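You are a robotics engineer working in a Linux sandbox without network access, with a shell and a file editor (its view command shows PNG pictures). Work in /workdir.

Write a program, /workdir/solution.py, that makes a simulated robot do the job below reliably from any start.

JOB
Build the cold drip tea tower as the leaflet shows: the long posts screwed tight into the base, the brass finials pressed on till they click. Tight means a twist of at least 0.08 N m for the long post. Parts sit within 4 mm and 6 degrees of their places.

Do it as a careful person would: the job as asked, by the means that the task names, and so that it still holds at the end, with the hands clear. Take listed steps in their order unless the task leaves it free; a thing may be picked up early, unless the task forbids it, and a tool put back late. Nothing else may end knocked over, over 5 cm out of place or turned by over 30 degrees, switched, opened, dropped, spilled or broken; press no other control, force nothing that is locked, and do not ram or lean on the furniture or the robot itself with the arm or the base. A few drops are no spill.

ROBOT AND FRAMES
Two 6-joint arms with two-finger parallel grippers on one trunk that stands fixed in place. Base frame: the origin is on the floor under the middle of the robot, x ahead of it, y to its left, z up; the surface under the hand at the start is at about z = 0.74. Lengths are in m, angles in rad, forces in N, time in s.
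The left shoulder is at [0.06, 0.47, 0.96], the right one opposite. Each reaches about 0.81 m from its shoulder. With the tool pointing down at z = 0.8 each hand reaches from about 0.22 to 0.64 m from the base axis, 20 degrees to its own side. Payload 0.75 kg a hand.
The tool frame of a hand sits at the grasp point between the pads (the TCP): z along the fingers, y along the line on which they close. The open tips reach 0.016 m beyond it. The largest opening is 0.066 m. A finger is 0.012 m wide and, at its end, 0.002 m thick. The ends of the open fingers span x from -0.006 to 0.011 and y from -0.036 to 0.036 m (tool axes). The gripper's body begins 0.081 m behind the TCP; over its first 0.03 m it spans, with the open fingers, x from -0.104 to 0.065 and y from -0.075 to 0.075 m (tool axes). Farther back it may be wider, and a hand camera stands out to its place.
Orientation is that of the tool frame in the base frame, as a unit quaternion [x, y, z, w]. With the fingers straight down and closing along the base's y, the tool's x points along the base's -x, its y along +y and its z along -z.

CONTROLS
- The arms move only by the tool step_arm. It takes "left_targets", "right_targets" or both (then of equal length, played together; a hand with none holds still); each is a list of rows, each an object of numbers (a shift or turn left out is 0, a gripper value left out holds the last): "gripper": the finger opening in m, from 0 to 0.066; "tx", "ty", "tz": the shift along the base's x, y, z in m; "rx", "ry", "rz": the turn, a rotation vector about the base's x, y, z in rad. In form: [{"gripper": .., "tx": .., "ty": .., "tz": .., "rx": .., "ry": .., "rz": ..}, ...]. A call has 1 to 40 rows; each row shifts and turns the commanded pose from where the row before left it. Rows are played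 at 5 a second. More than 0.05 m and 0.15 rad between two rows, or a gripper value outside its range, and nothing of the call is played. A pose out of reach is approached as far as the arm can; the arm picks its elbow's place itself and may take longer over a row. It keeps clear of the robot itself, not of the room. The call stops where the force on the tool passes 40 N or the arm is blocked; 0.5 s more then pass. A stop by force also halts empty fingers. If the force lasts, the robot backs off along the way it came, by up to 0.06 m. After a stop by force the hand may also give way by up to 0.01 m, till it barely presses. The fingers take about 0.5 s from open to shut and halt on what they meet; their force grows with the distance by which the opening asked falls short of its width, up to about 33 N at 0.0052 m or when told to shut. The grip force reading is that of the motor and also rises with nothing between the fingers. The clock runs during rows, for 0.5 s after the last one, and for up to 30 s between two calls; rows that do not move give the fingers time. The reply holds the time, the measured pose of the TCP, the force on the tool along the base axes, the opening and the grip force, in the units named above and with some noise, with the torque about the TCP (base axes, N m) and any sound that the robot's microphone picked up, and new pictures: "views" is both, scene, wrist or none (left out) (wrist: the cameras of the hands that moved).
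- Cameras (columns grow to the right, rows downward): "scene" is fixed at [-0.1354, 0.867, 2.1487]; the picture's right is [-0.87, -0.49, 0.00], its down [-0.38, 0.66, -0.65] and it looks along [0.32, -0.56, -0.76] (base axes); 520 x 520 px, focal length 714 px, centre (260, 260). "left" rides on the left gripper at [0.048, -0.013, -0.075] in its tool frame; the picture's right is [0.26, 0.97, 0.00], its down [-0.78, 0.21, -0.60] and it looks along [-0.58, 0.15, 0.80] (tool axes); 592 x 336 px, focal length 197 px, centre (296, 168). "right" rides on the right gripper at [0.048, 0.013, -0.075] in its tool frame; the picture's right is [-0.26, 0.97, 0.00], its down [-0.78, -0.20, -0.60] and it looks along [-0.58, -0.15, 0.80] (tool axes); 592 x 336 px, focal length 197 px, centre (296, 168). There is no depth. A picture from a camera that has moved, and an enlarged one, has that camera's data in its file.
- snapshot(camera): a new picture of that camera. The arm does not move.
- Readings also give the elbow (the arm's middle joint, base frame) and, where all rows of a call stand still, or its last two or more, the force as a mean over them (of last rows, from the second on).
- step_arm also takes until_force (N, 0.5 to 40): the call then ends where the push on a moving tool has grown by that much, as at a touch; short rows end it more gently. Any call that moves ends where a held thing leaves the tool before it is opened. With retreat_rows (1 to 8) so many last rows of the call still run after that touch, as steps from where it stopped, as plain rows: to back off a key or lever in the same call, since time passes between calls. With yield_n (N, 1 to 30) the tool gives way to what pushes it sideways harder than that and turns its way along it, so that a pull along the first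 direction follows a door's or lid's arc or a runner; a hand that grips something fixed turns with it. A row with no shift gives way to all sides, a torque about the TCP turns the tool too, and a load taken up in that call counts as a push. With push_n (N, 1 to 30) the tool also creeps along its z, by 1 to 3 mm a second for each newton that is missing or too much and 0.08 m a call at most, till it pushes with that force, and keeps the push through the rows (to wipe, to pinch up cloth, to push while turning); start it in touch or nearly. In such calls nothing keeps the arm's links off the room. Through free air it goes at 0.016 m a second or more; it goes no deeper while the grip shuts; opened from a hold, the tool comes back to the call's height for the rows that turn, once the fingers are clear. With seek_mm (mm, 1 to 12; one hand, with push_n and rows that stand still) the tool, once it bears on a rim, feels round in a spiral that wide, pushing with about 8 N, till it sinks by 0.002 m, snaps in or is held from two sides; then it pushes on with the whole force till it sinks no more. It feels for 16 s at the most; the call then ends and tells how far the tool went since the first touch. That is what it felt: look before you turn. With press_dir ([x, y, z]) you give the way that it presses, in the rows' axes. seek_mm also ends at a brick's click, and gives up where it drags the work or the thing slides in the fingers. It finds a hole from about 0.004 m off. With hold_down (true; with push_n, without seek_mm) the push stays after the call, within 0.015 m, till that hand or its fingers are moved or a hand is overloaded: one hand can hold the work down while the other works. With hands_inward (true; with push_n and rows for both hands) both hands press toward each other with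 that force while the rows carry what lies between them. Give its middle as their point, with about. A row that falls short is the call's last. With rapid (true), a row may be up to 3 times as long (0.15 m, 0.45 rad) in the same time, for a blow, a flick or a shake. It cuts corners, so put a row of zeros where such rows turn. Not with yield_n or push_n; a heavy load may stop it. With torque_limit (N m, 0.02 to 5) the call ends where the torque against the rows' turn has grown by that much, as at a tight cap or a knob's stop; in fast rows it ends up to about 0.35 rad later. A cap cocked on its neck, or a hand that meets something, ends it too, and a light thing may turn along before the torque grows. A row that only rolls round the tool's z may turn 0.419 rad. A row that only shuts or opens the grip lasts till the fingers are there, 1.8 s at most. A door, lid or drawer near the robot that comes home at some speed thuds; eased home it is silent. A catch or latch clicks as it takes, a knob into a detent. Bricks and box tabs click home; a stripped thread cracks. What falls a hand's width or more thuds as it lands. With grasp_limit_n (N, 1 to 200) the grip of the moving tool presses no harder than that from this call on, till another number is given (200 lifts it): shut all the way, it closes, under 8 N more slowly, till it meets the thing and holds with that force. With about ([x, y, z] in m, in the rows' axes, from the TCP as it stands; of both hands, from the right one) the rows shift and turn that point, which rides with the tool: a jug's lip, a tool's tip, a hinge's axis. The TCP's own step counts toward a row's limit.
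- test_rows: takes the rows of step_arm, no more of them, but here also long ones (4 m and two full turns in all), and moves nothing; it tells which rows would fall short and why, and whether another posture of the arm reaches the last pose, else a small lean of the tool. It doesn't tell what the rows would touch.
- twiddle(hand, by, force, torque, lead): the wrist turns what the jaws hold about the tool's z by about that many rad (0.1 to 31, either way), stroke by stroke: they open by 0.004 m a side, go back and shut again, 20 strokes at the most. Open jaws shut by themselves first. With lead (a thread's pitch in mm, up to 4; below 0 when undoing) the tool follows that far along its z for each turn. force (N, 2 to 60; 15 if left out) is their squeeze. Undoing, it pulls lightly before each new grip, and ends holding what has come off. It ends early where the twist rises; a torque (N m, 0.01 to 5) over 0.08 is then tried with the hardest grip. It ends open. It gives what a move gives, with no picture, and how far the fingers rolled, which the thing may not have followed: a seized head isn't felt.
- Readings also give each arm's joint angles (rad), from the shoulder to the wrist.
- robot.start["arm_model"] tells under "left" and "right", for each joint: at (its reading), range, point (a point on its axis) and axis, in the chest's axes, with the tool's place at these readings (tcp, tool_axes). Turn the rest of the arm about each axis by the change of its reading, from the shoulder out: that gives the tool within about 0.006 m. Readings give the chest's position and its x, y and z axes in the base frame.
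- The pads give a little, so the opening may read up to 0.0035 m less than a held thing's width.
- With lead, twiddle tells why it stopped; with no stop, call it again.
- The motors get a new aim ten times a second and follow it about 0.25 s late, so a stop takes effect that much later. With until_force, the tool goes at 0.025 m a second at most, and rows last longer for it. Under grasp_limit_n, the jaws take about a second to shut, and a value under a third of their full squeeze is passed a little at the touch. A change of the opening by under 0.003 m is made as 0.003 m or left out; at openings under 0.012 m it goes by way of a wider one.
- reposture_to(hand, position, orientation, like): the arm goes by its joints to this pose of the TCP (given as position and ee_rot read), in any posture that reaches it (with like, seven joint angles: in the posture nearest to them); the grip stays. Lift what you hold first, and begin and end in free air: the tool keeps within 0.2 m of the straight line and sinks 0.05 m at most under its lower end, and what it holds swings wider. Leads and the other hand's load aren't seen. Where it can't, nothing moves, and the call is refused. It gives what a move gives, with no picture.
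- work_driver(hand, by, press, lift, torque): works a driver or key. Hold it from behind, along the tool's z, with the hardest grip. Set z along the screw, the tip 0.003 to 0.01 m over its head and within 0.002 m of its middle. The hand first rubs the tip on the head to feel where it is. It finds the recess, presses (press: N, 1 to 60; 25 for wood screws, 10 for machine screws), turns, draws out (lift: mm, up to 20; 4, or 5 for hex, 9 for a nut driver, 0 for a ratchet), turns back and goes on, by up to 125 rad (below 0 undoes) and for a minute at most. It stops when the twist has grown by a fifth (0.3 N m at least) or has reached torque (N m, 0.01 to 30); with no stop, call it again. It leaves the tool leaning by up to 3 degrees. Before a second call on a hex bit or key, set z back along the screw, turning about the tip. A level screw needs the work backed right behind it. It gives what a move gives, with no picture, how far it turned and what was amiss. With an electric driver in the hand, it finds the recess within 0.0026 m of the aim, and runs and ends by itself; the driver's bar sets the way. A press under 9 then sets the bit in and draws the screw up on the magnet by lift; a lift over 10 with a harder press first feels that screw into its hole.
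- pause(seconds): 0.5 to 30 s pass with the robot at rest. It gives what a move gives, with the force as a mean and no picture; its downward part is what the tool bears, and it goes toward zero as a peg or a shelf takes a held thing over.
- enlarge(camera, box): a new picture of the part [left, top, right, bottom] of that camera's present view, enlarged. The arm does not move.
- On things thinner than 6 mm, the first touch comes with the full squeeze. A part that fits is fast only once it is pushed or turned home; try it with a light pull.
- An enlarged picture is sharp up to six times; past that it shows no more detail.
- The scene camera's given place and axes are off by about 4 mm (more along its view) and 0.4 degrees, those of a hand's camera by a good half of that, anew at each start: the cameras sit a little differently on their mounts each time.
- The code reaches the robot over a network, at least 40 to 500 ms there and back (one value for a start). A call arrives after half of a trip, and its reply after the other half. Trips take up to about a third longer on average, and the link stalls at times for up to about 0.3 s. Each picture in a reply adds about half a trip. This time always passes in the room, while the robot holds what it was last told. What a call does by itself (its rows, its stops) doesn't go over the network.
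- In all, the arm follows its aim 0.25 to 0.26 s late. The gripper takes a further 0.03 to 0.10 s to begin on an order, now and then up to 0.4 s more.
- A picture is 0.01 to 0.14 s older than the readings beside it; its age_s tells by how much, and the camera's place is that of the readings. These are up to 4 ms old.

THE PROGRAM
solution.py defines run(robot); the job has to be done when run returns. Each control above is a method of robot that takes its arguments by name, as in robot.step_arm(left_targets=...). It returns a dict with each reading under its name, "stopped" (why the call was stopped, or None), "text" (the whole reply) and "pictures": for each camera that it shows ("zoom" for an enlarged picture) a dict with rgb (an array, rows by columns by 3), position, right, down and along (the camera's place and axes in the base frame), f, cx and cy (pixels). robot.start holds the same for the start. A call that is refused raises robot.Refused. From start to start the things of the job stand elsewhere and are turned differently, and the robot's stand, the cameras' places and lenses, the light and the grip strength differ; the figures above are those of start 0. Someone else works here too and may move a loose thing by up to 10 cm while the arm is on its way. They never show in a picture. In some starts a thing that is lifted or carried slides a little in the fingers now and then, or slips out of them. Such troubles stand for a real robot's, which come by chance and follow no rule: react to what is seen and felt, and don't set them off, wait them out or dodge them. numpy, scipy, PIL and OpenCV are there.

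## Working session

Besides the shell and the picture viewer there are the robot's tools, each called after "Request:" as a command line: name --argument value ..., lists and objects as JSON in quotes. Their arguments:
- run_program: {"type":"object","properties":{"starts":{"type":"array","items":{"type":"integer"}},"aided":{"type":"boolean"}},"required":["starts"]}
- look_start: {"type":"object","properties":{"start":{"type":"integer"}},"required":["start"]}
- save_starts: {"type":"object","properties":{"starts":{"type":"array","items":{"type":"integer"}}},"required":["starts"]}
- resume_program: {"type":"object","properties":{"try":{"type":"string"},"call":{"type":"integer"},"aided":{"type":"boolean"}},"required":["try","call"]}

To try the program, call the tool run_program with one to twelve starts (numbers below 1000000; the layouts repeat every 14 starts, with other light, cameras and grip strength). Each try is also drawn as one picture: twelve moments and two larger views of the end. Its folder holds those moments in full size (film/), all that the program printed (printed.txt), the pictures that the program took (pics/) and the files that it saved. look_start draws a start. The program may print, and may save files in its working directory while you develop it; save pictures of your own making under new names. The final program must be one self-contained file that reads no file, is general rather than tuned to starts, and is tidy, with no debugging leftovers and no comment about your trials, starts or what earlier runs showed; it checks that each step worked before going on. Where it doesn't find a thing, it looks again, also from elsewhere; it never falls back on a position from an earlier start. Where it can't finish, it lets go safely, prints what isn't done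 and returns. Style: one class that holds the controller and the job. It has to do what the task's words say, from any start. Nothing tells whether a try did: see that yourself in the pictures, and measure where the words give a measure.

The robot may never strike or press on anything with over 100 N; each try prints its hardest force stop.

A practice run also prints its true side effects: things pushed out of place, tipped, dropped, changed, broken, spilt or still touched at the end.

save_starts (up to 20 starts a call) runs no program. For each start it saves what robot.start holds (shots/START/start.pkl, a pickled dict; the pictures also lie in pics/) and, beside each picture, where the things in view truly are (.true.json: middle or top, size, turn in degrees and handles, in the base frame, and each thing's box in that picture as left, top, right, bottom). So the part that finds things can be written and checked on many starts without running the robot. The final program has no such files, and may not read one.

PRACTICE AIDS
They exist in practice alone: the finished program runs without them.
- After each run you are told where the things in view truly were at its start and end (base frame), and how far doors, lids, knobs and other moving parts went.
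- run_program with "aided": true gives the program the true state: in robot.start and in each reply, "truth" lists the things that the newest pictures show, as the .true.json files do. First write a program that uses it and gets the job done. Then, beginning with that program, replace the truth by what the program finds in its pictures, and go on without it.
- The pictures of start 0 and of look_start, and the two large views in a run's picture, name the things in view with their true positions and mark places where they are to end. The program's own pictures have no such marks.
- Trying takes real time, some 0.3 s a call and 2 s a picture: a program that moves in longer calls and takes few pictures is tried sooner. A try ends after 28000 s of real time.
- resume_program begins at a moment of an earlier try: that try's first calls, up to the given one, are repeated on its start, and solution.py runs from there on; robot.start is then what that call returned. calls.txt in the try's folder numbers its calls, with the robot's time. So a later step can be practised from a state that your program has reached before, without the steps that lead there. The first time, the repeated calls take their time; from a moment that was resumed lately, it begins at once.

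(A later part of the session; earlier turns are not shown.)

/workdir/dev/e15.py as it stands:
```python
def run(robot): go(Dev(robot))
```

View /tmp/m.png

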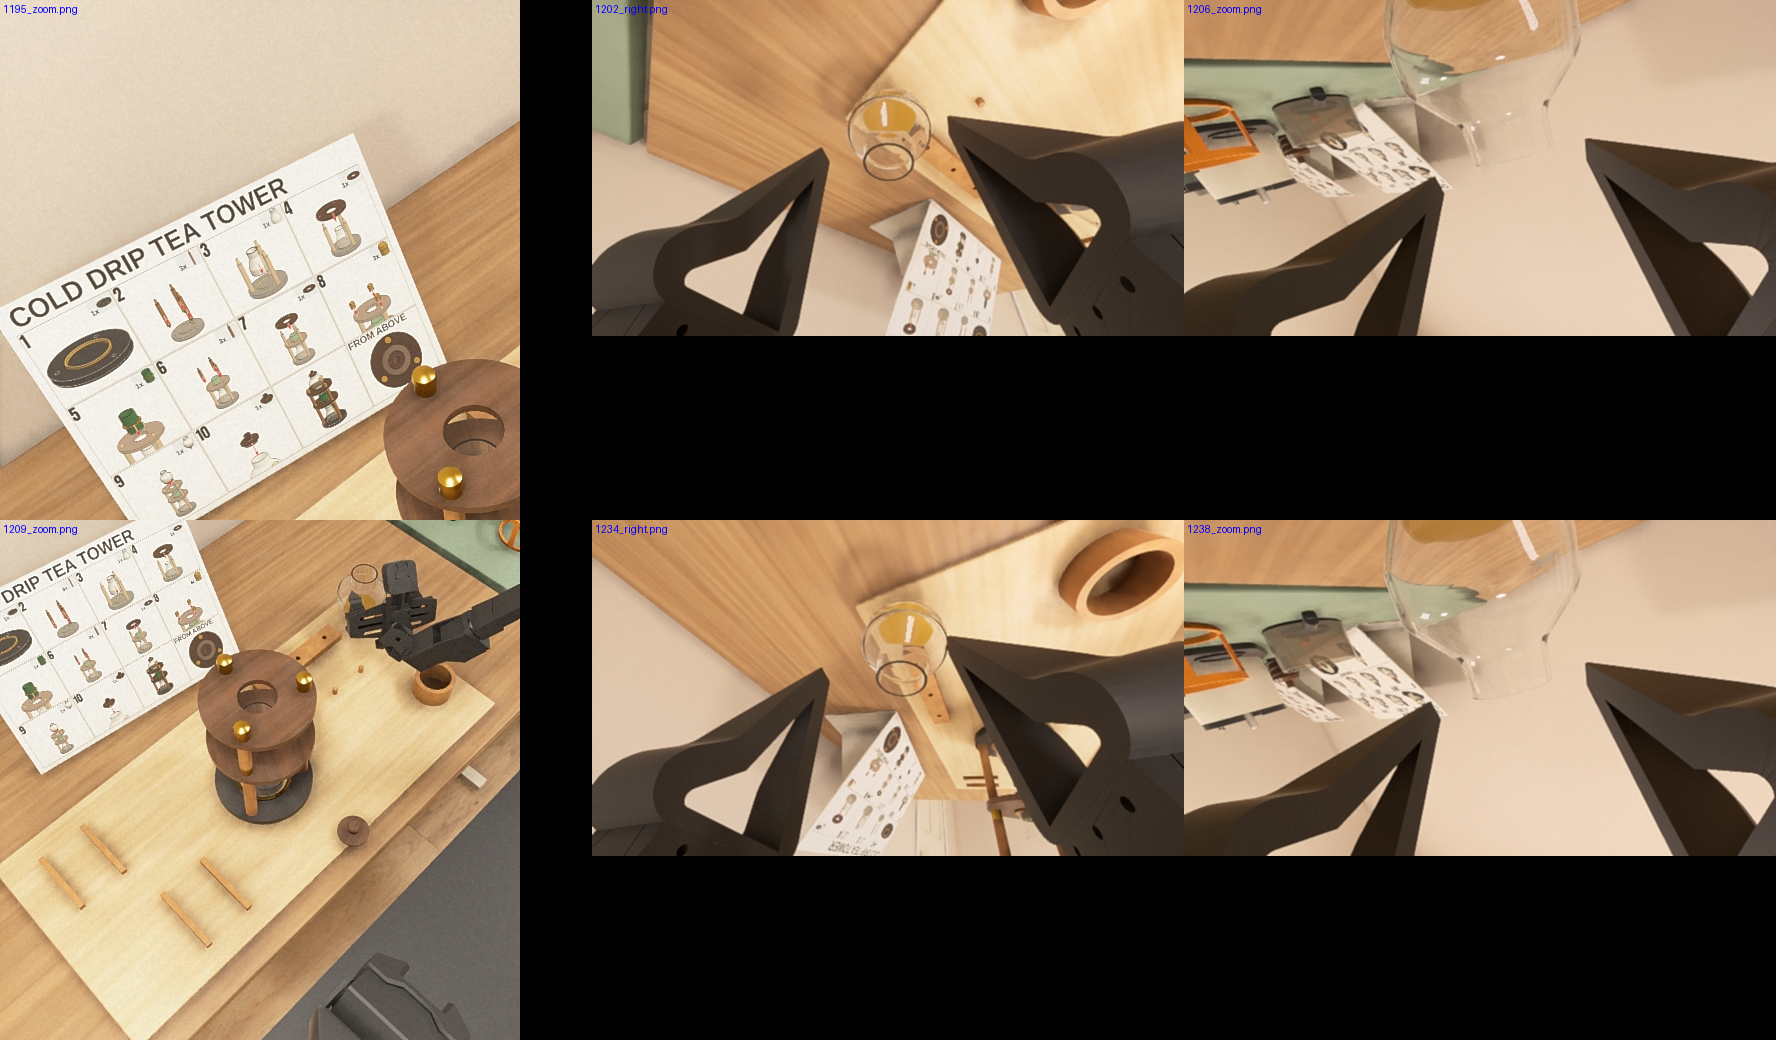

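Request:
run_program --starts '[10,5,13]' --aided true

```text
start 10: the program ran to its end; ended at 240 s after 100 calls; force stops 0; side effects: none; picture: runs/026_start10/film.png
truly, at the start (base frame, m): ring shelf middle [0.52, 0.215, 0.767], turned -90.0 degrees; ring shelf middle [0.34, 0.115, 0.767], turned -90.0 degrees; short post middle [0.47, -0.24, 0.802], turned -90.0 degrees; short post middle [0.47, -0.31, 0.802], turned -90.0 degrees; short post middle [0.47, -0.38, 0.802], turned -90.0 degrees; tea flask middle [0.33, -0.24, 0.795], turned -90.0 degrees; leaf glass middle [0.534, -0.491, 0.786], turned 83.0 degrees; water globe middle [0.347, -0.352, 0.813], turned 107.0 degrees; globe lid middle [0.277, -0.158, 0.765], turned -95.0 degrees; long post middle [0.565, -0.24, 0.836], turned 90.0 degrees; brass finial middle [0.384, 0.264, 0.763], turned 22.0 degrees; long post middle [0.565, -0.31, 0.836], turned 90.0 degrees; brass finial middle [0.463, 0.086, 0.763], turned -17.0 degrees; long post middle [0.565, -0.38, 0.836], turned 90.0 degrees; brass finial middle [0.505, 0.089, 0.763], turned 6.0 degrees; tower base middle [0.435, -0.09, 0.761], turned -90.0 degrees
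truly, at the end (base frame, m): ring shelf middle [0.52, 0.215, 0.767], turned -90.0 degrees; ring shelf middle [0.34, 0.115, 0.767], turned -90.0 degrees; short post middle [0.47, -0.24, 0.802], turned -90.0 degrees; short post middle [0.47, -0.31, 0.802], turned -90.0 degrees; short post middle [0.47, -0.38, 0.802], turned -90.0 degrees; tea flask middle [0.33, -0.24, 0.795], turned -90.0 degrees; leaf glass middle [0.534, -0.491, 0.786], turned 83.0 degrees; water globe middle [0.347, -0.352, 0.813], turned 107.0 degrees; globe lid middle [0.277, -0.158, 0.765], turned -95.0 degrees; long post middle [0.565, -0.24, 0.836], turned 90.0 degrees; brass finial middle [0.384, 0.264, 0.763], turned 22.0 degrees; long post middle [0.565, -0.31, 0.836], turned 90.0 degrees; brass finial middle [0.463, 0.086, 0.763], turned -17.0 degrees; long post middle [0.565, -0.38, 0.836], turned 90.0 degrees; brass finial middle [0.505, 0.089, 0.763], turned 6.0 degrees

start 5: the program ran to its end; ended at 278 s after 99 calls; force stops 0; side effects: none; picture: runs/026_start5/film.png
truly, at the start (base frame, m): ring shelf middle [0.57, 0.365, 0.767], turned -90.0 degrees; ring shelf middle [0.39, 0.265, 0.767], turned -90.0 degrees; short post middle [0.52, -0.09, 0.802], turned -90.0 degrees; short post middle [0.52, -0.16, 0.802], turned -90.0 degrees; short post middle [0.52, -0.23, 0.802], turned -90.0 degrees; tea flask middle [0.33, 0.047, 0.795], turned -110.0 degrees; leaf glass middle [0.514, -0.321, 0.786], turned -82.0 degrees; water globe middle [0.379, -0.169, 0.813], turned -97.0 degrees; globe lid middle [0.35, -0.067, 0.765], turned -142.0 degrees; long post middle [0.615, -0.09, 0.836], turned 90.0 degrees; brass finial middle [0.664, 0.212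, 0.763], turned 111.0 degrees; long post middle [0.615, -0.16, 0.836], turned 90.0 degrees; brass finial middle [0.502, 0.23, 0.763], turned 72.0 degrees; long post middle [0.615, -0.23, 0.836], turned 90.0 degrees; brass finial middle [0.574, 0.247, 0.763], turned -56.0 degrees; tower base middle [0.485, 0.06, 0.761], turned -90.0 degrees
truly, at the end (base frame, m): ring shelf middle [0.57, 0.365, 0.767], turned -90.0 degrees; ring shelf middle [0.39, 0.265, 0.767], turned -90.0 degrees; short post middle [0.52, -0.09, 0.802], turned -90.0 degrees; short post middle [0.52, -0.16, 0.802], turned -90.0 degrees; short post middle [0.52, -0.23, 0.802], turned -90.0 degrees; tea flask middle [0.33, 0.047, 0.795], turned -110.0 degrees; leaf glass middle [0.514, -0.321, 0.786], turned -82.0 degrees; water globe middle [0.379, -0.169, 0.813], turned -97.0 degrees; globe lid middle [0.35, -0.067, 0.765], turned -142.0 degrees; long post middle [0.615, -0.09, 0.836], turned 90.0 degrees; brass finial middle [0.664, 0.212, 0.763], turned 111.0 degrees; long post middle [0.615, -0.16, 0.836], turned 90.0 degrees; brass finial middle [0.502, 0.23, 0.763], turned 72.0 degrees; long post middle [0.615, -0.23, 0.836], turned 90.0 degrees; brass finial middle [0.574, 0.247, 0.763], turned -56.0 degrees

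start 13: the program ran to its end; ended at 235 s after 99 calls; force stops 0; side effects: none; picture: runs/026_start13/film.png
truly, at the start (base frame, m): ring shelf middle [0.52, 0.315, 0.767], turned -90.0 degrees; ring shelf middle [0.34, 0.215, 0.767], turned -90.0 degrees; short post middle [0.47, -0.14, 0.802], turned -90.0 degrees; short post middle [0.47, -0.21, 0.802], turned -90.0 degrees; short post middle [0.47, -0.28, 0.802], turned -90.0 degrees; tea flask middle [0.29, -0.184, 0.795], turned 18.0 degrees; leaf glass middle [0.641, -0.351, 0.781], turned -121.0 degrees; water globe middle [0.448, -0.391, 0.813], turned -139.0 degrees; globe lid middle [0.497, 0.181, 0.765], turned -90.0 degrees; long post middle [0.565, -0.14, 0.836], turned 90.0 degrees; brass finial middle [0.618, 0.183, 0.763], turned -7.0 degrees; long post middle [0.565, -0.21, 0.836], turned 90.0 degrees; brass finial middle [0.58, 0.115, 0.763], turned 90.0 degrees; long post middle [0.565, -0.28, 0.836], turned 90.0 degrees; brass finial middle [0.324, -0.023, 0.763], turned -136.0 degrees; tower base middle [0.435, 0.01, 0.761], turned -90.0 degrees
truly, at the end (base frame, m): ring shelf middle [0.52, 0.315, 0.767], turned -90.0 degrees; ring shelf middle [0.34, 0.215, 0.767], turned -90.0 degrees; short post middle [0.47, -0.14, 0.802], turned -90.0 degrees; short post middle [0.47, -0.21, 0.802], turned -90.0 degrees; short post middle [0.47, -0.28, 0.802], turned -90.0 degrees; tea flask middle [0.29, -0.184, 0.795], turned 18.0 degrees; leaf glass middle [0.641, -0.351, 0.781], turned -121.0 degrees; water globe middle [0.448, -0.391, 0.813], turned -139.0 degrees; globe lid middle [0.497, 0.181, 0.765], turned -90.0 degrees; long post middle [0.565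, -0.14, 0.836], turned 90.0 degrees; brass finial middle [0.618, 0.183, 0.763], turned -7.0 degrees; long post middle [0.565, -0.21, 0.836], turned 90.0 degrees; brass finial middle [0.58, 0.115, 0.763], turned 90.0 degrees; long post middle [0.565, -0.28, 0.836], turned 90.0 degrees; brass finial middle [0.324, -0.023, 0.763], turned -136.0 degrees
```

```bash
cd /workdir; ls; ls dev; wc -l dev/p*.py dev/dbg.py dev/e15.py; tail -5 /tmp/mon.txt
```

```text
dev
pics
runs
shots
solution.py
start0
a1.py
a10.py
a11.py
a12.py
a2.py
a3.py
a4.py
a5.py
a6.py
a7.py
a8.py
a9.py
dbg.py
dv.py
e1.py
e10.py
e11.py
e12.py
e13.py
e14.py
e15.py
e16.py
e17.py
e2.py
e3.py
e4.py
e5.py
e6.py
e7.py
e8.py
e9.py
ed.py
kin.py
last.sh
lib0.py
log.txt
mk.sh
mkp.sh
mon.sh
mont.py
offline.py
old
p0_math.py
p1_shapes.py
p2_vision.py
p3_ctl.py
p4_plan.py
p5_grasp.py
p6_carry.py
p7_job.py
p8_survey.py
pnp.py
rect.py
t_cal.py
t_close.py
t_crop.py
t_find.py
t_gap.py
t_grasp.py
t_kin.py
t_kin2.py
t_park.py
t_reg.py
t_shape.py
t_shape2.py
t_why.py
tab.py
truths.pkl
vdata.py
   260 dev/p0_math.py
   135 dev/p1_shapes.py
   320 dev/p2_vision.py
   183 dev/p3_ctl.py
   144 dev/p4_plan.py
   130 dev/p5_grasp.py
   321 dev/p6_carry.py
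   114 dev/p7_job.py
   244 dev/p8_survey.py
    61 dev/pnp.py
   123 dev/dbg.py
     1 dev/e15.py
  2036 total
16:05 run 025 start12 built all up to finials (sound is reply['heard']=='snap' at 10-15 N). 8 parallel starts -> OOM (3.4 GB sandbox). Pad is z 0..16 of the tool. torque_limit useless (false stops, misses tight). Other hand holds base while screwing
16:00:31 1326 0.14 401 352 352 22 16 15 15 15
16:01:16 2730 1.28 955 923 647 22 16 15 15 15
16:02:01 2214 0.74 710 648 618 22 16 15 15 15
16:02:46 362 0.44 22 15 14
16:03:31 349 0.20 22 13
```

```bash
cd /workdir/dev; cat p0_math.py p1_shapes.py
```

```text
"""Builds the cold drip tea tower with two soft arms, guided by model-based vision.

The parts are bodies of revolution of known size. Their outlines are fitted to the
pictures, which gives the places of the parts and calibrates the cameras and the arms.
Lengths are in m, angles in rad and forces in N; the drawings of the parts are in mm.
"""
from contextlib import suppress
from types import SimpleNamespace as Record

import cv2
import numpy as np
from scipy.optimize import linear_sum_assignment
from scipy.spatial.distance import cdist
from scipy.spatial.transform import Rotation

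MM = 1e-3
UP = np.array([0.0, 0.0, 1.0])
HANDS = ("left", "right")
JOINTS = [0, 1, 3, 4, 5, 6]
OPEN = 0.066
PLATFORM = (.20, .845)
FINGERTIP = np.array([.011, 0, .016])
APPROACH = .05
LIFT = .045
STOPOVER = 3
SQUARE = .02
IN_HAND = (.0015, .0005, .0015, .012, .03, .012)
AZIMUTHS = np.arange(36) * np.pi / 18
TILTS = np.r_[0:1:.08, 1.05:2.5:.12]
SAG = np.array([0, .022, .010, 0, .004, 0])
PARKED = np.array([.2, -.75, 2.0, 0, 1.5, 0])
ASIDE = np.array([1.5, -.75, 2.0, 0, 1.5, 0])
# Stations of the calibration tour: reach, height and turn of the arm off the base, and the hand's tilt, swing and roll.
TOUR = [(.53, 1.03, 0, .7, 0, 2.3), (.42, 1.03, .1, .15, 0, 0), (.53, 1.03, .25, .7, .2, -2.3), (.5, 1.0, -.1, .5, .6, .8),
        (.5, 1.0, -.1, .5, -.6, -.8), (.45, 1.0, 0, .45, 0, 0), (.5, 1.05, .55, .7, 0, 2.3), (.33, 1.05, .55, .15, 0, 0)]
REACHES = np.array([.6, .6, .45, .15, .22, .1])
# An arm's errors: joint zeros (6), place of the shoulder (3), camera mount (6), give of three joints under load.
ARM_DOUBT = np.diag([.02, .02, .02, .04, .04, .05, *[.008] * 3, *[.0025] * 3, *[.005] * 3, .002, .003, .006])
STIFFNESS = np.array([43, 265, 227, 10.4, 37, 10.4])


# ---------------------------------------------------------------- geometry

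def unit(v):
    return v / np.maximum(np.linalg.norm(v, axis=-1, keepdims=True), 1e-12)


def norm(v):
    return np.linalg.norm(v, axis=-1)


def wrap(angle):
    return (angle + np.pi) % (2 * np.pi) - np.pi


def turn(vector):
    return Rotation.from_rotvec(vector).as_matrix()


def turn_of(matrix):
    return Rotation.from_matrix(matrix).as_rotvec()


def about(axis, angle):
    """Rotation matrices about the x (0), y (1) or z (2) axis."""
    angle = np.asarray(angle, float)
    i, j = (axis + 1) % 3, (axis + 2) % 3
    m = np.zeros(angle.shape + (3, 3))
    m[..., axis, axis] = 1
    m[..., i, i] = m[..., j, j] = np.cos(angle)
    m[..., j, i] = np.sin(angle)
    m[..., i, j] = -np.sin(angle)
    return m


def heading(angle):
    return about(2, angle)[..., 0]


def pose(position, rotation=np.eye(3)):
    position = np.asarray(position, float)
    m = np.zeros(np.broadcast_shapes(position.shape[:-1], rotation.shape[:-2]) + (4, 4))
    m[..., :3, :3], m[..., :3, 3], m[..., 3, 3] = rotation, position, 1
    return m


def place(frame):
    return frame[..., :3, 3]


def apply(frame, points):
    return points @ np.swapaxes(frame[..., :3, :3], -1, -2) + frame[..., None, :3, 3]


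def shifted(frame, shift):
    return pose(place(frame) + shift, frame[..., :3, :3])


def nudged(frame, twist):
    """The frame shifted and turned about its own origin, along the base's axes."""
    return pose(place(frame) + twist[:3], turn(twist[3:]) @ frame[:3, :3])


def twist_between(start, goal):
    return np.r_[place(goal) - place(start), turn_of(goal[:3, :3] @ start[:3, :3].T)]


def between(start, goal, fractions):
    twist = np.outer(fractions, twist_between(start, goal))
    return pose(place(start) + twist[:, :3], turn(twist[:, 3:]) @ start[:3, :3])


def lean(frame):
    return np.arccos(np.clip(frame[2, 2], -1, 1))


def yaw(frame):
    return np.arctan2(frame[1, 0], frame[0, 0])


def swung(frame, axis_point, angles):
    """The frame turned by each of the angles about the upright axis through that point."""
    return pose(axis_point, about(2, angles)) @ shifted(frame, -axis_point)


def tool_axes(azimuth, tilt, roll=0.0):
    """Fingers leaning from straight down by tilt toward azimuth, rolled about themselves."""
    return about(2, azimuth) @ about(1, np.pi - np.asarray(tilt)) @ about(2, roll)


def backed(frames, distance):
    return shifted(frames, -distance * frames[..., :3, 2])


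def motion(things, frame, *sigmas):
    """A way in which things may be off: as one with the frame, by so much along and about its axes."""
    axes = frame[:3, :3]
    return [(thing, np.block([[axes, np.cross(axes.T, place(thing.frame) - place(frame)).T], [0 * axes, axes]]) * sigmas)
            for thing in things]


def wobble(thing, shift, angle):
    return motion([thing], thing.frame, *[shift] * 3, *[angle] * 3)


def slide(things, frame, shift, angle, rise=.0001, tilt=.001):
    """The motion of things that rest on the table."""
    return motion(things, pose(place(frame)), shift, shift, rise, tilt, tilt, angle)


# ---------------------------------------------------------------- arm kinematics

def make_arm(name, model, chest):
    """Link sizes and limits from the robot's model, with both arms in one sign convention."""
    points, axes = np.array(model["point"]) + chest, np.array(model["axis"])
    tcp = np.array(model["tcp"]) + chest
    sign = np.ones(6)
    sign[[0, 3, 5]] = np.sign([axes[0, 2], axes[4] @ (points[5] - points[3]), axes[6] @ (tcp - points[5])])
    at = sign * np.array(model["at"])[JOINTS]
    return Record(
        name=name, sign=sign, shoulder=points[1], side=np.sign(points[1, 1]),
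        upper=(points[3] - points[1]) @ about(2, at[0]) @ about(1, at[1]) * [1, 0, 1],
        fore=norm(points[5] - points[3]), hand=norm(tcp - points[5]),
        limits=np.sort(sign[:, None] * np.array(model["range"])[JOINTS]),
        errors=np.zeros(len(ARM_DOUBT)), doubt=ARM_DOUBT,
        # A joint rests at its command plus its sag, short of that by the play in which friction holds it.
        sag=SAG.copy(), play=np.array([.006, .014, .009, .003, .003, .005]),
        joints=at, command=at, opening=OPEN, width=OPEN, held=None, hold=None, grasp=None, lens=None)


def forward(arm, q):
    """Tool frame, joint axes and a point on each axis at the joint angles q."""
    q = np.moveaxis(np.asarray(q), -1, 0)
    waist = about(2, q[0])
    elbow = arm.shoulder + waist @ about(1, q[1]) @ arm.upper
    fore = waist @ about(1, q[1] + q[2]) @ about(2, q[3])
    wrist = elbow + arm.fore * fore[..., 2]
    tool = fore @ about(1, q[4]) @ about(2, q[5])
    shoulder = np.broadcast_to(arm.shoulder, elbow.shape)
    axes = np.stack([waist[..., 2], waist[..., 1], waist[..., 1], fore[..., 2], fore[..., 1], tool[..., 2]], -2)
    points = np.stack([shoulder, shoulder, elbow, wrist, wrist, wrist], -2)
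    return pose(wrist + arm.hand * tool[..., 2], tool), axes, points


def jacobian(arm, q, point=None):
    frame, axes, points = forward(arm, q)
    point = place(frame) if point is None else point
    return np.vstack([np.cross(axes, point - points).T, axes.T])


def gravity_load(arm, q):
    """Rough torques that the arm's weight puts on the shoulder, the elbow and the wrist."""
    frame, axes, points = forward(arm, q)
    elbow, wrist = points[..., 2, :], points[..., 3, :]
    masses = [(8, .25 * arm.shoulder + .75 * elbow), (7, .4 * elbow + .6 * wrist), (7, .55 * wrist + .45 * place(frame))]
    return np.stack([sum(-w * np.cross(axes[..., j, :], c - points[..., j, :])[..., 2] for w, c in masses[k:])
                     for k, j in enumerate((1, 2, 4))], -1)


def misreading(arm, q):
    """By how much the true joint angles exceed their readings."""
    error = np.broadcast_to(arm.errors[:6], np.shape(q)).copy()
    error[..., [1, 2, 4]] += arm.errors[15:] * gravity_load(arm, q)
    return error


def true_frame(arm, q):
    return shifted(forward(arm, q + misreading(arm, q))[0], arm.errors[6:9])


def solve(arm, frames):
    """The joint angles for these tool frames, with the elbow up and the wrist bent down."""
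    to_wrist = place(frames) - arm.hand * frames[..., :3, 2] - arm.shoulder
    reach, upper = norm(to_wrist), norm(arm.upper)
    crook = np.arctan2(arm.upper[0], arm.upper[2])
    bend = np.arccos(np.clip((reach ** 2 - upper ** 2 - arm.fore ** 2) / (2 * upper * arm.fore), -1, 1))
    waist = np.arctan2(to_wrist[..., 1], to_wrist[..., 0])
    lift = np.arccos(to_wrist[..., 2] / reach) - np.arctan2(arm.fore * np.sin(bend), upper + arm.fore * np.cos(bend))
    m = np.swapaxes(about(2, waist) @ about(1, lift + bend), -1, -2) @ frames[..., :3, :3]
    return np.stack([waist, lift - crook, bend + crook, np.arctan2(m[..., 1, 2], m[..., 0, 2]),
                     np.arccos(np.clip(m[..., 2, 2], -1, 1)), np.arctan2(m[..., 2, 1], -m[..., 2, 0])], -1)


def inverse(arm, frames):
    """The joint readings that truly put the tool at these frames."""
    q = solve(arm, shifted(frames, -arm.errors[6:9]))
    return q - misreading(arm, q)


def margin(arm, q):
    """How far the joints keep from their limits, from full stretch and from the straight wrist."""
    low, high = arm.limits[:, 0] + .15, arm.limits[:, 1] - .15
    low[2:5], high[2:4] = (.5, -2.0, .17), (2.4, 2.0)
    return np.minimum(q - low, high - q).min(-1)


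def joints_read(arm, reply):
    """The joint readings, sharpened by the finer readings of the tool and the elbow."""
    q = arm.sign * np.array(reply[arm.name + "_joint angles"])[JOINTS]
    frame, _, points = forward(arm, q)
    read = pose(reply[arm.name + "_position"], Rotation.from_quat(reply[arm.name + "_ee_rot"]).as_matrix())
    slopes = np.vstack([jacobian(arm, q), jacobian(arm, q, points[2])[:3] * [1, 1, 0, 0, 0, 0], np.eye(6)])
    gaps = np.r_[twist_between(frame, read), reply[arm.name + "_elbow"] - points[2], np.zeros(6)]
    weights = 1 / np.repeat([.00015, .0007, .00015, .0009], [3, 3, 3, 6])
    return q + np.linalg.lstsq(slopes * weights[:, None], gaps * weights, rcond=None)[0]


def camera_frame(arm, q):
    return true_frame(arm, q) @ nudged(arm.lens, arm.errors[9:15])


def camera_slopes(arm, q):
    """How the hand camera's frame moves with each of the arm's errors."""
    true_q = q + misreading(arm, q)
    tool = forward(arm, true_q)[0]
    joints = jacobian(arm, true_q, place(tool @ arm.lens))
    return np.hstack([joints, np.eye(6, 3), np.kron(np.eye(2), tool[:3, :3]),
                      joints[:, [1, 2, 4]] * gravity_load(arm, q)])


# ---------------------------------------------------------------- drawings of the parts

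BOARD = MM * np.array([185, 410, 10])
FIELD = BOARD[:2] + .07
TABLE = .74
RAISED = {"shelf": .012, "long post": .007}
GLASSWARE = ("flask", "glass", "globe")
# The share of its outline that has to show for an opaque part, and for glassware, to count as found.
FOUND = (.6, .45)
KIT = {"base": 1, "shelf": 2, "short post": 3, "long post": 3, "glass": 1, "globe": 1, "flask": 1, "lid": 1, "finial": 3}
OUTLINE, ANY, FOOT = range(3)
DARK, LIGHT = 1, -1
HOLES = 66 * MM * heading(np.arange(3) * 2 * np.pi / 3)


def rim(r, z, side=1, cap=1, mode=OUTLINE, shade=0, centre=(0, 0, 0)):
    """Samples of a circular edge between a wall (side 1 outer, -1 inner) and a flat face (cap 1 up, -1 down).

    It counts where it is an OUTLINE, where ANY of the two faces shows, or as the FOOT of a wall.
    shade tells if the material is DARK or LIGHT against what lies beyond the edge.
    """
    n = int(np.clip(2 * r, 14, 100))
    out = heading(np.arange(n) * 2 * np.pi / n)
    return np.c_[centre + MM * (r * out + z * UP), out, np.tile([side, cap, mode, shade], (n, 1))]


def wall(r0, z0, r1, z1, shade=0):
    """Samples of the outline of a cylinder or cone: radius, height, slope and shade."""
    n = int(np.clip(np.hypot(r1 - r0, z1 - z0) / 2, 2, 50))
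    t = (np.arange(n) + .5) / n
    return np.c_[MM * (r0 + t * (r1 - r0)), MM * (z0 + t * (z1 - z0)), np.tile([(r1 - r0) / (z1 - z0), shade], (n, 1))]


def filling(solids):
    """Balls (x, y, z, radius) that line the solids."""
    balls = []
    for outer, bottom, top, *_ in solids:
        size = min(outer, 12, max((top - bottom) / 2, 8))
        for z in np.linspace(min(bottom + size, (bottom + top) / 2), max(top - size, (bottom + top) / 2), int((top - bottom) / 18) + 1):
            for r in np.arange(outer - size, max(outer - 60, -1), -24):
                n = int(r / 3.5) + 1
                balls += [(*(r * out[:2]), z, size) for out in heading(np.arange(n) * 2 * np.pi / n)]
    return MM * np.array(balls)


def drawing(rims, walls, opaque, clear=()):
    """The opaque and the clear solids are tubes: outer radius, bottom, top and inner radius."""
    solids = [(*solid, 0)[:4] for solid in (*opaque, *clear)]
    return Record(rims=np.vstack(rims + [np.zeros((0, 10))]), walls=np.vstack(walls + [np.zeros((0, 4))]),
                  solids=MM * np.array(solids), opaque=len(opaque), balls=filling(solids),
                  height=MM * max(s[2] for s in solids), radius=MM * max(s[0] for s in solids))


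def post_drawing(foot, shoulder, top, rims=(), walls=(), solids=()):
    return drawing([rim(9.4, shoulder), rim(9.4, foot, cap=-1), rim(3.4, top), *rims],
                   [wall(9.4, foot + 2, 9.4, shoulder - 1), wall(4.9, shoulder + 2, 4.9, top - 4), *walls],
                   [(9.4, foot, shoulder), (4.9, shoulder, top - 3), (3.4, shoulder, top), *solids])


def dark_lip(outer, inner, z):
    return [rim(outer, z, mode=ANY, shade=DARK), rim(inner, z, side=-1, mode=ANY, shade=DARK)]


DRAWINGS = {
    "base": drawing([rim(82, 17.5, shade=DARK), rim(46, 22, mode=ANY, shade=LIGHT), rim(42, 22, side=-1, mode=ANY, shade=LIGHT)]
                    + [rim(4.35, 18, side=-1, mode=ANY, shade=LIGHT, centre=c) for c in HOLES],
                    [], [(82, 0, 18), (46, 18, 22, 42)]),
    "shelf": drawing([rim(82, 10, shade=DARK), rim(82, 0, cap=-1, shade=DARK), rim(28.2, 10, side=-1, shade=DARK)]
                     + [rim(5.5, 10, side=-1, mode=ANY, centre=c) for c in HOLES], [], [(82, 0, 10, 28.2)]),
    "long post": post_drawing(9, 134, 158, walls=[wall(3.9, 1.5, 3.9, 8)], solids=[(3.9, 0, 9)]),
    "short post": post_drawing(0, 85, 105, [rim(9.4, 15, mode=FOOT)]),
    "flask": drawing(dark_lip(24, 21.2, 90), [], [],
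                     [(40, 0, 30), (34, 30, 42), (28, 42, 54), (23, 54, 62), (21, 62, 78), (24, 78, 90)]),
    "globe": drawing(dark_lip(24, 21.2, 126), [], [],
                     [(14, 0, 20), (36, 20, 40), (46, 40, 85), (40, 85, 95), (31, 95, 103), (24, 103, 126)]),
    "glass": drawing([rim(32.5, 34), rim(32.5, 30, cap=-1), rim(23.8, 44, shade=DARK), rim(24, 1.5, cap=-1, shade=DARK)]
                     + dark_lip(27, 24.5, 72), [wall(24, 3, 24, 43, shade=DARK)], [(24, 2, 44), (32.5, 30, 34, 27)], [(27, 0, 72)]),
    "lid": drawing([rim(26, 13, shade=DARK), rim(26, 8, cap=-1), rim(20.4, 0, cap=-1), rim(7.8, 31, mode=ANY)],
                   [wall(8.4, 14, 9.9, 27)], [(20.4, 0, 8), (26, 8, 13), (8.3, 13, 22), (9.4, 22, 29), (7.8, 29, 31)]),
    "finial": drawing([rim(10.5, 0, cap=-1), rim(10.5, 22.5)],
                      [wall(10.5, 1, 10.5, 12), wall(10.7, 13.8, 12, 17.3), wall(12, 17.7, 10.6, 22), wall(10, 22.9, 6, 25)],
                      [(10.5, 0, 22.5), (11.4, 16, 19.5), (7.5, 22, 24.4), (3, 24, 26)]),
    "rack": drawing([], [], [(21, 0, 15)]),
    "stand": drawing([], [], [(75, 0, 12)]),
    "cup": drawing([rim(37, 37), rim(29, 37, side=-1, mode=ANY), rim(37, 0, cap=-1)], [wall(37, 2, 37, 35)], [(37, 0, 37, 29)]),
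}


def new_part(kind, frame=None):
    return Record(kind=kind, drawing=DRAWINGS[kind], frame=frame, lost=frame is None, seated=False, seen=0, match=0.0,
                  safe_at=np.zeros(3))


def resting(size, spots, tilt=0.0, azimuth=0.0):
    """The frames of a part whose middle is over the spots as it rests there, tilted toward that azimuth."""
    axes = about(2, azimuth) @ about(1, tilt)
    radius, low, high = size.solids.T[:3]
    depth = np.max(radius * np.sin(tilt) - (np.array([low, high]) - size.height / 2) * np.cos(tilt))
    return pose(spots + depth * UP - size.height / 2 * axes[..., 2], axes)


def handling(heights, width, spare, squeeze, rise, depth=0, offset=0, skew=0):
    """The ways to hold a part: tool frames in its frame, by way and azimuth, and how much each way is disliked.

    It is gripped at one of the heights, where it is that wide, and comes in from rise above its seat.
    depth moves the grip toward the fingertips and offset off the axis; skew centres a tilted finger in a hole.
    """
    ways = [(height, tilt, roll, side) for height in heights for tilt in TILTS
            for roll in (0, np.pi) for side in {offset, -offset}]
    height, tilt, roll, side = np.array(ways).T[:, :, None]
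    axes = tool_axes(AZIMUTHS, tilt, roll)
    pad = np.stack([3.5 + skew * tilt * np.cos(roll), side, np.full_like(side, depth)], -1)
    return Record(tools=pose(MM * (height[..., None] * UP - (axes @ pad[..., None])[..., 0]), axes),
                  dislike=1.5 * (roll > 0) + .025 * np.abs(height - heights[0]) + 2 * np.maximum(tilt - .8, 0),
                  width=MM * width, opening=min(MM * (width + spare), OPEN), squeeze=squeeze, rise=MM * rise)


HANDLING = {
    "long post": handling((68, 85, 105), 18.8, 16, 200, 35),
    "short post": handling((55, 70), 18.8, 16, 200, 40),
    "shelf": handling((5,), 55, 12, 200, 50, depth=8, offset=53.5, skew=8),
    "flask": handling((76, 82), 44, 16, 20, 170, depth=6),
    "glass": handling((55, 62), 54, 12, 20, 60, depth=3),
    "globe": handling((116,), 48, 18, 25, 70, depth=5),
    "finial": handling((16,), 23, 14, 200, 35, depth=10),
    "lid": handling((25.5,), 19, 16, 15, 35, depth=10),
}

# The leaflet's steps: the part, the height of its seat over the board, how deep it enters and if it goes on a post.
LEAFLET = [("long post", 14, 4, True), ("flask", 18, 4, False), ("shelf", 143, 24, False), ("glass", 123, 30, False),
           ("short post", 153, 14, True), ("shelf", 238, 20, False), ("finial", 248, 10, True),
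           ("globe", 215, 12, False), ("lid", 333, 8, False)]
THREAD = Record(length=5 * MM, pitch=1.5 * MM)
```

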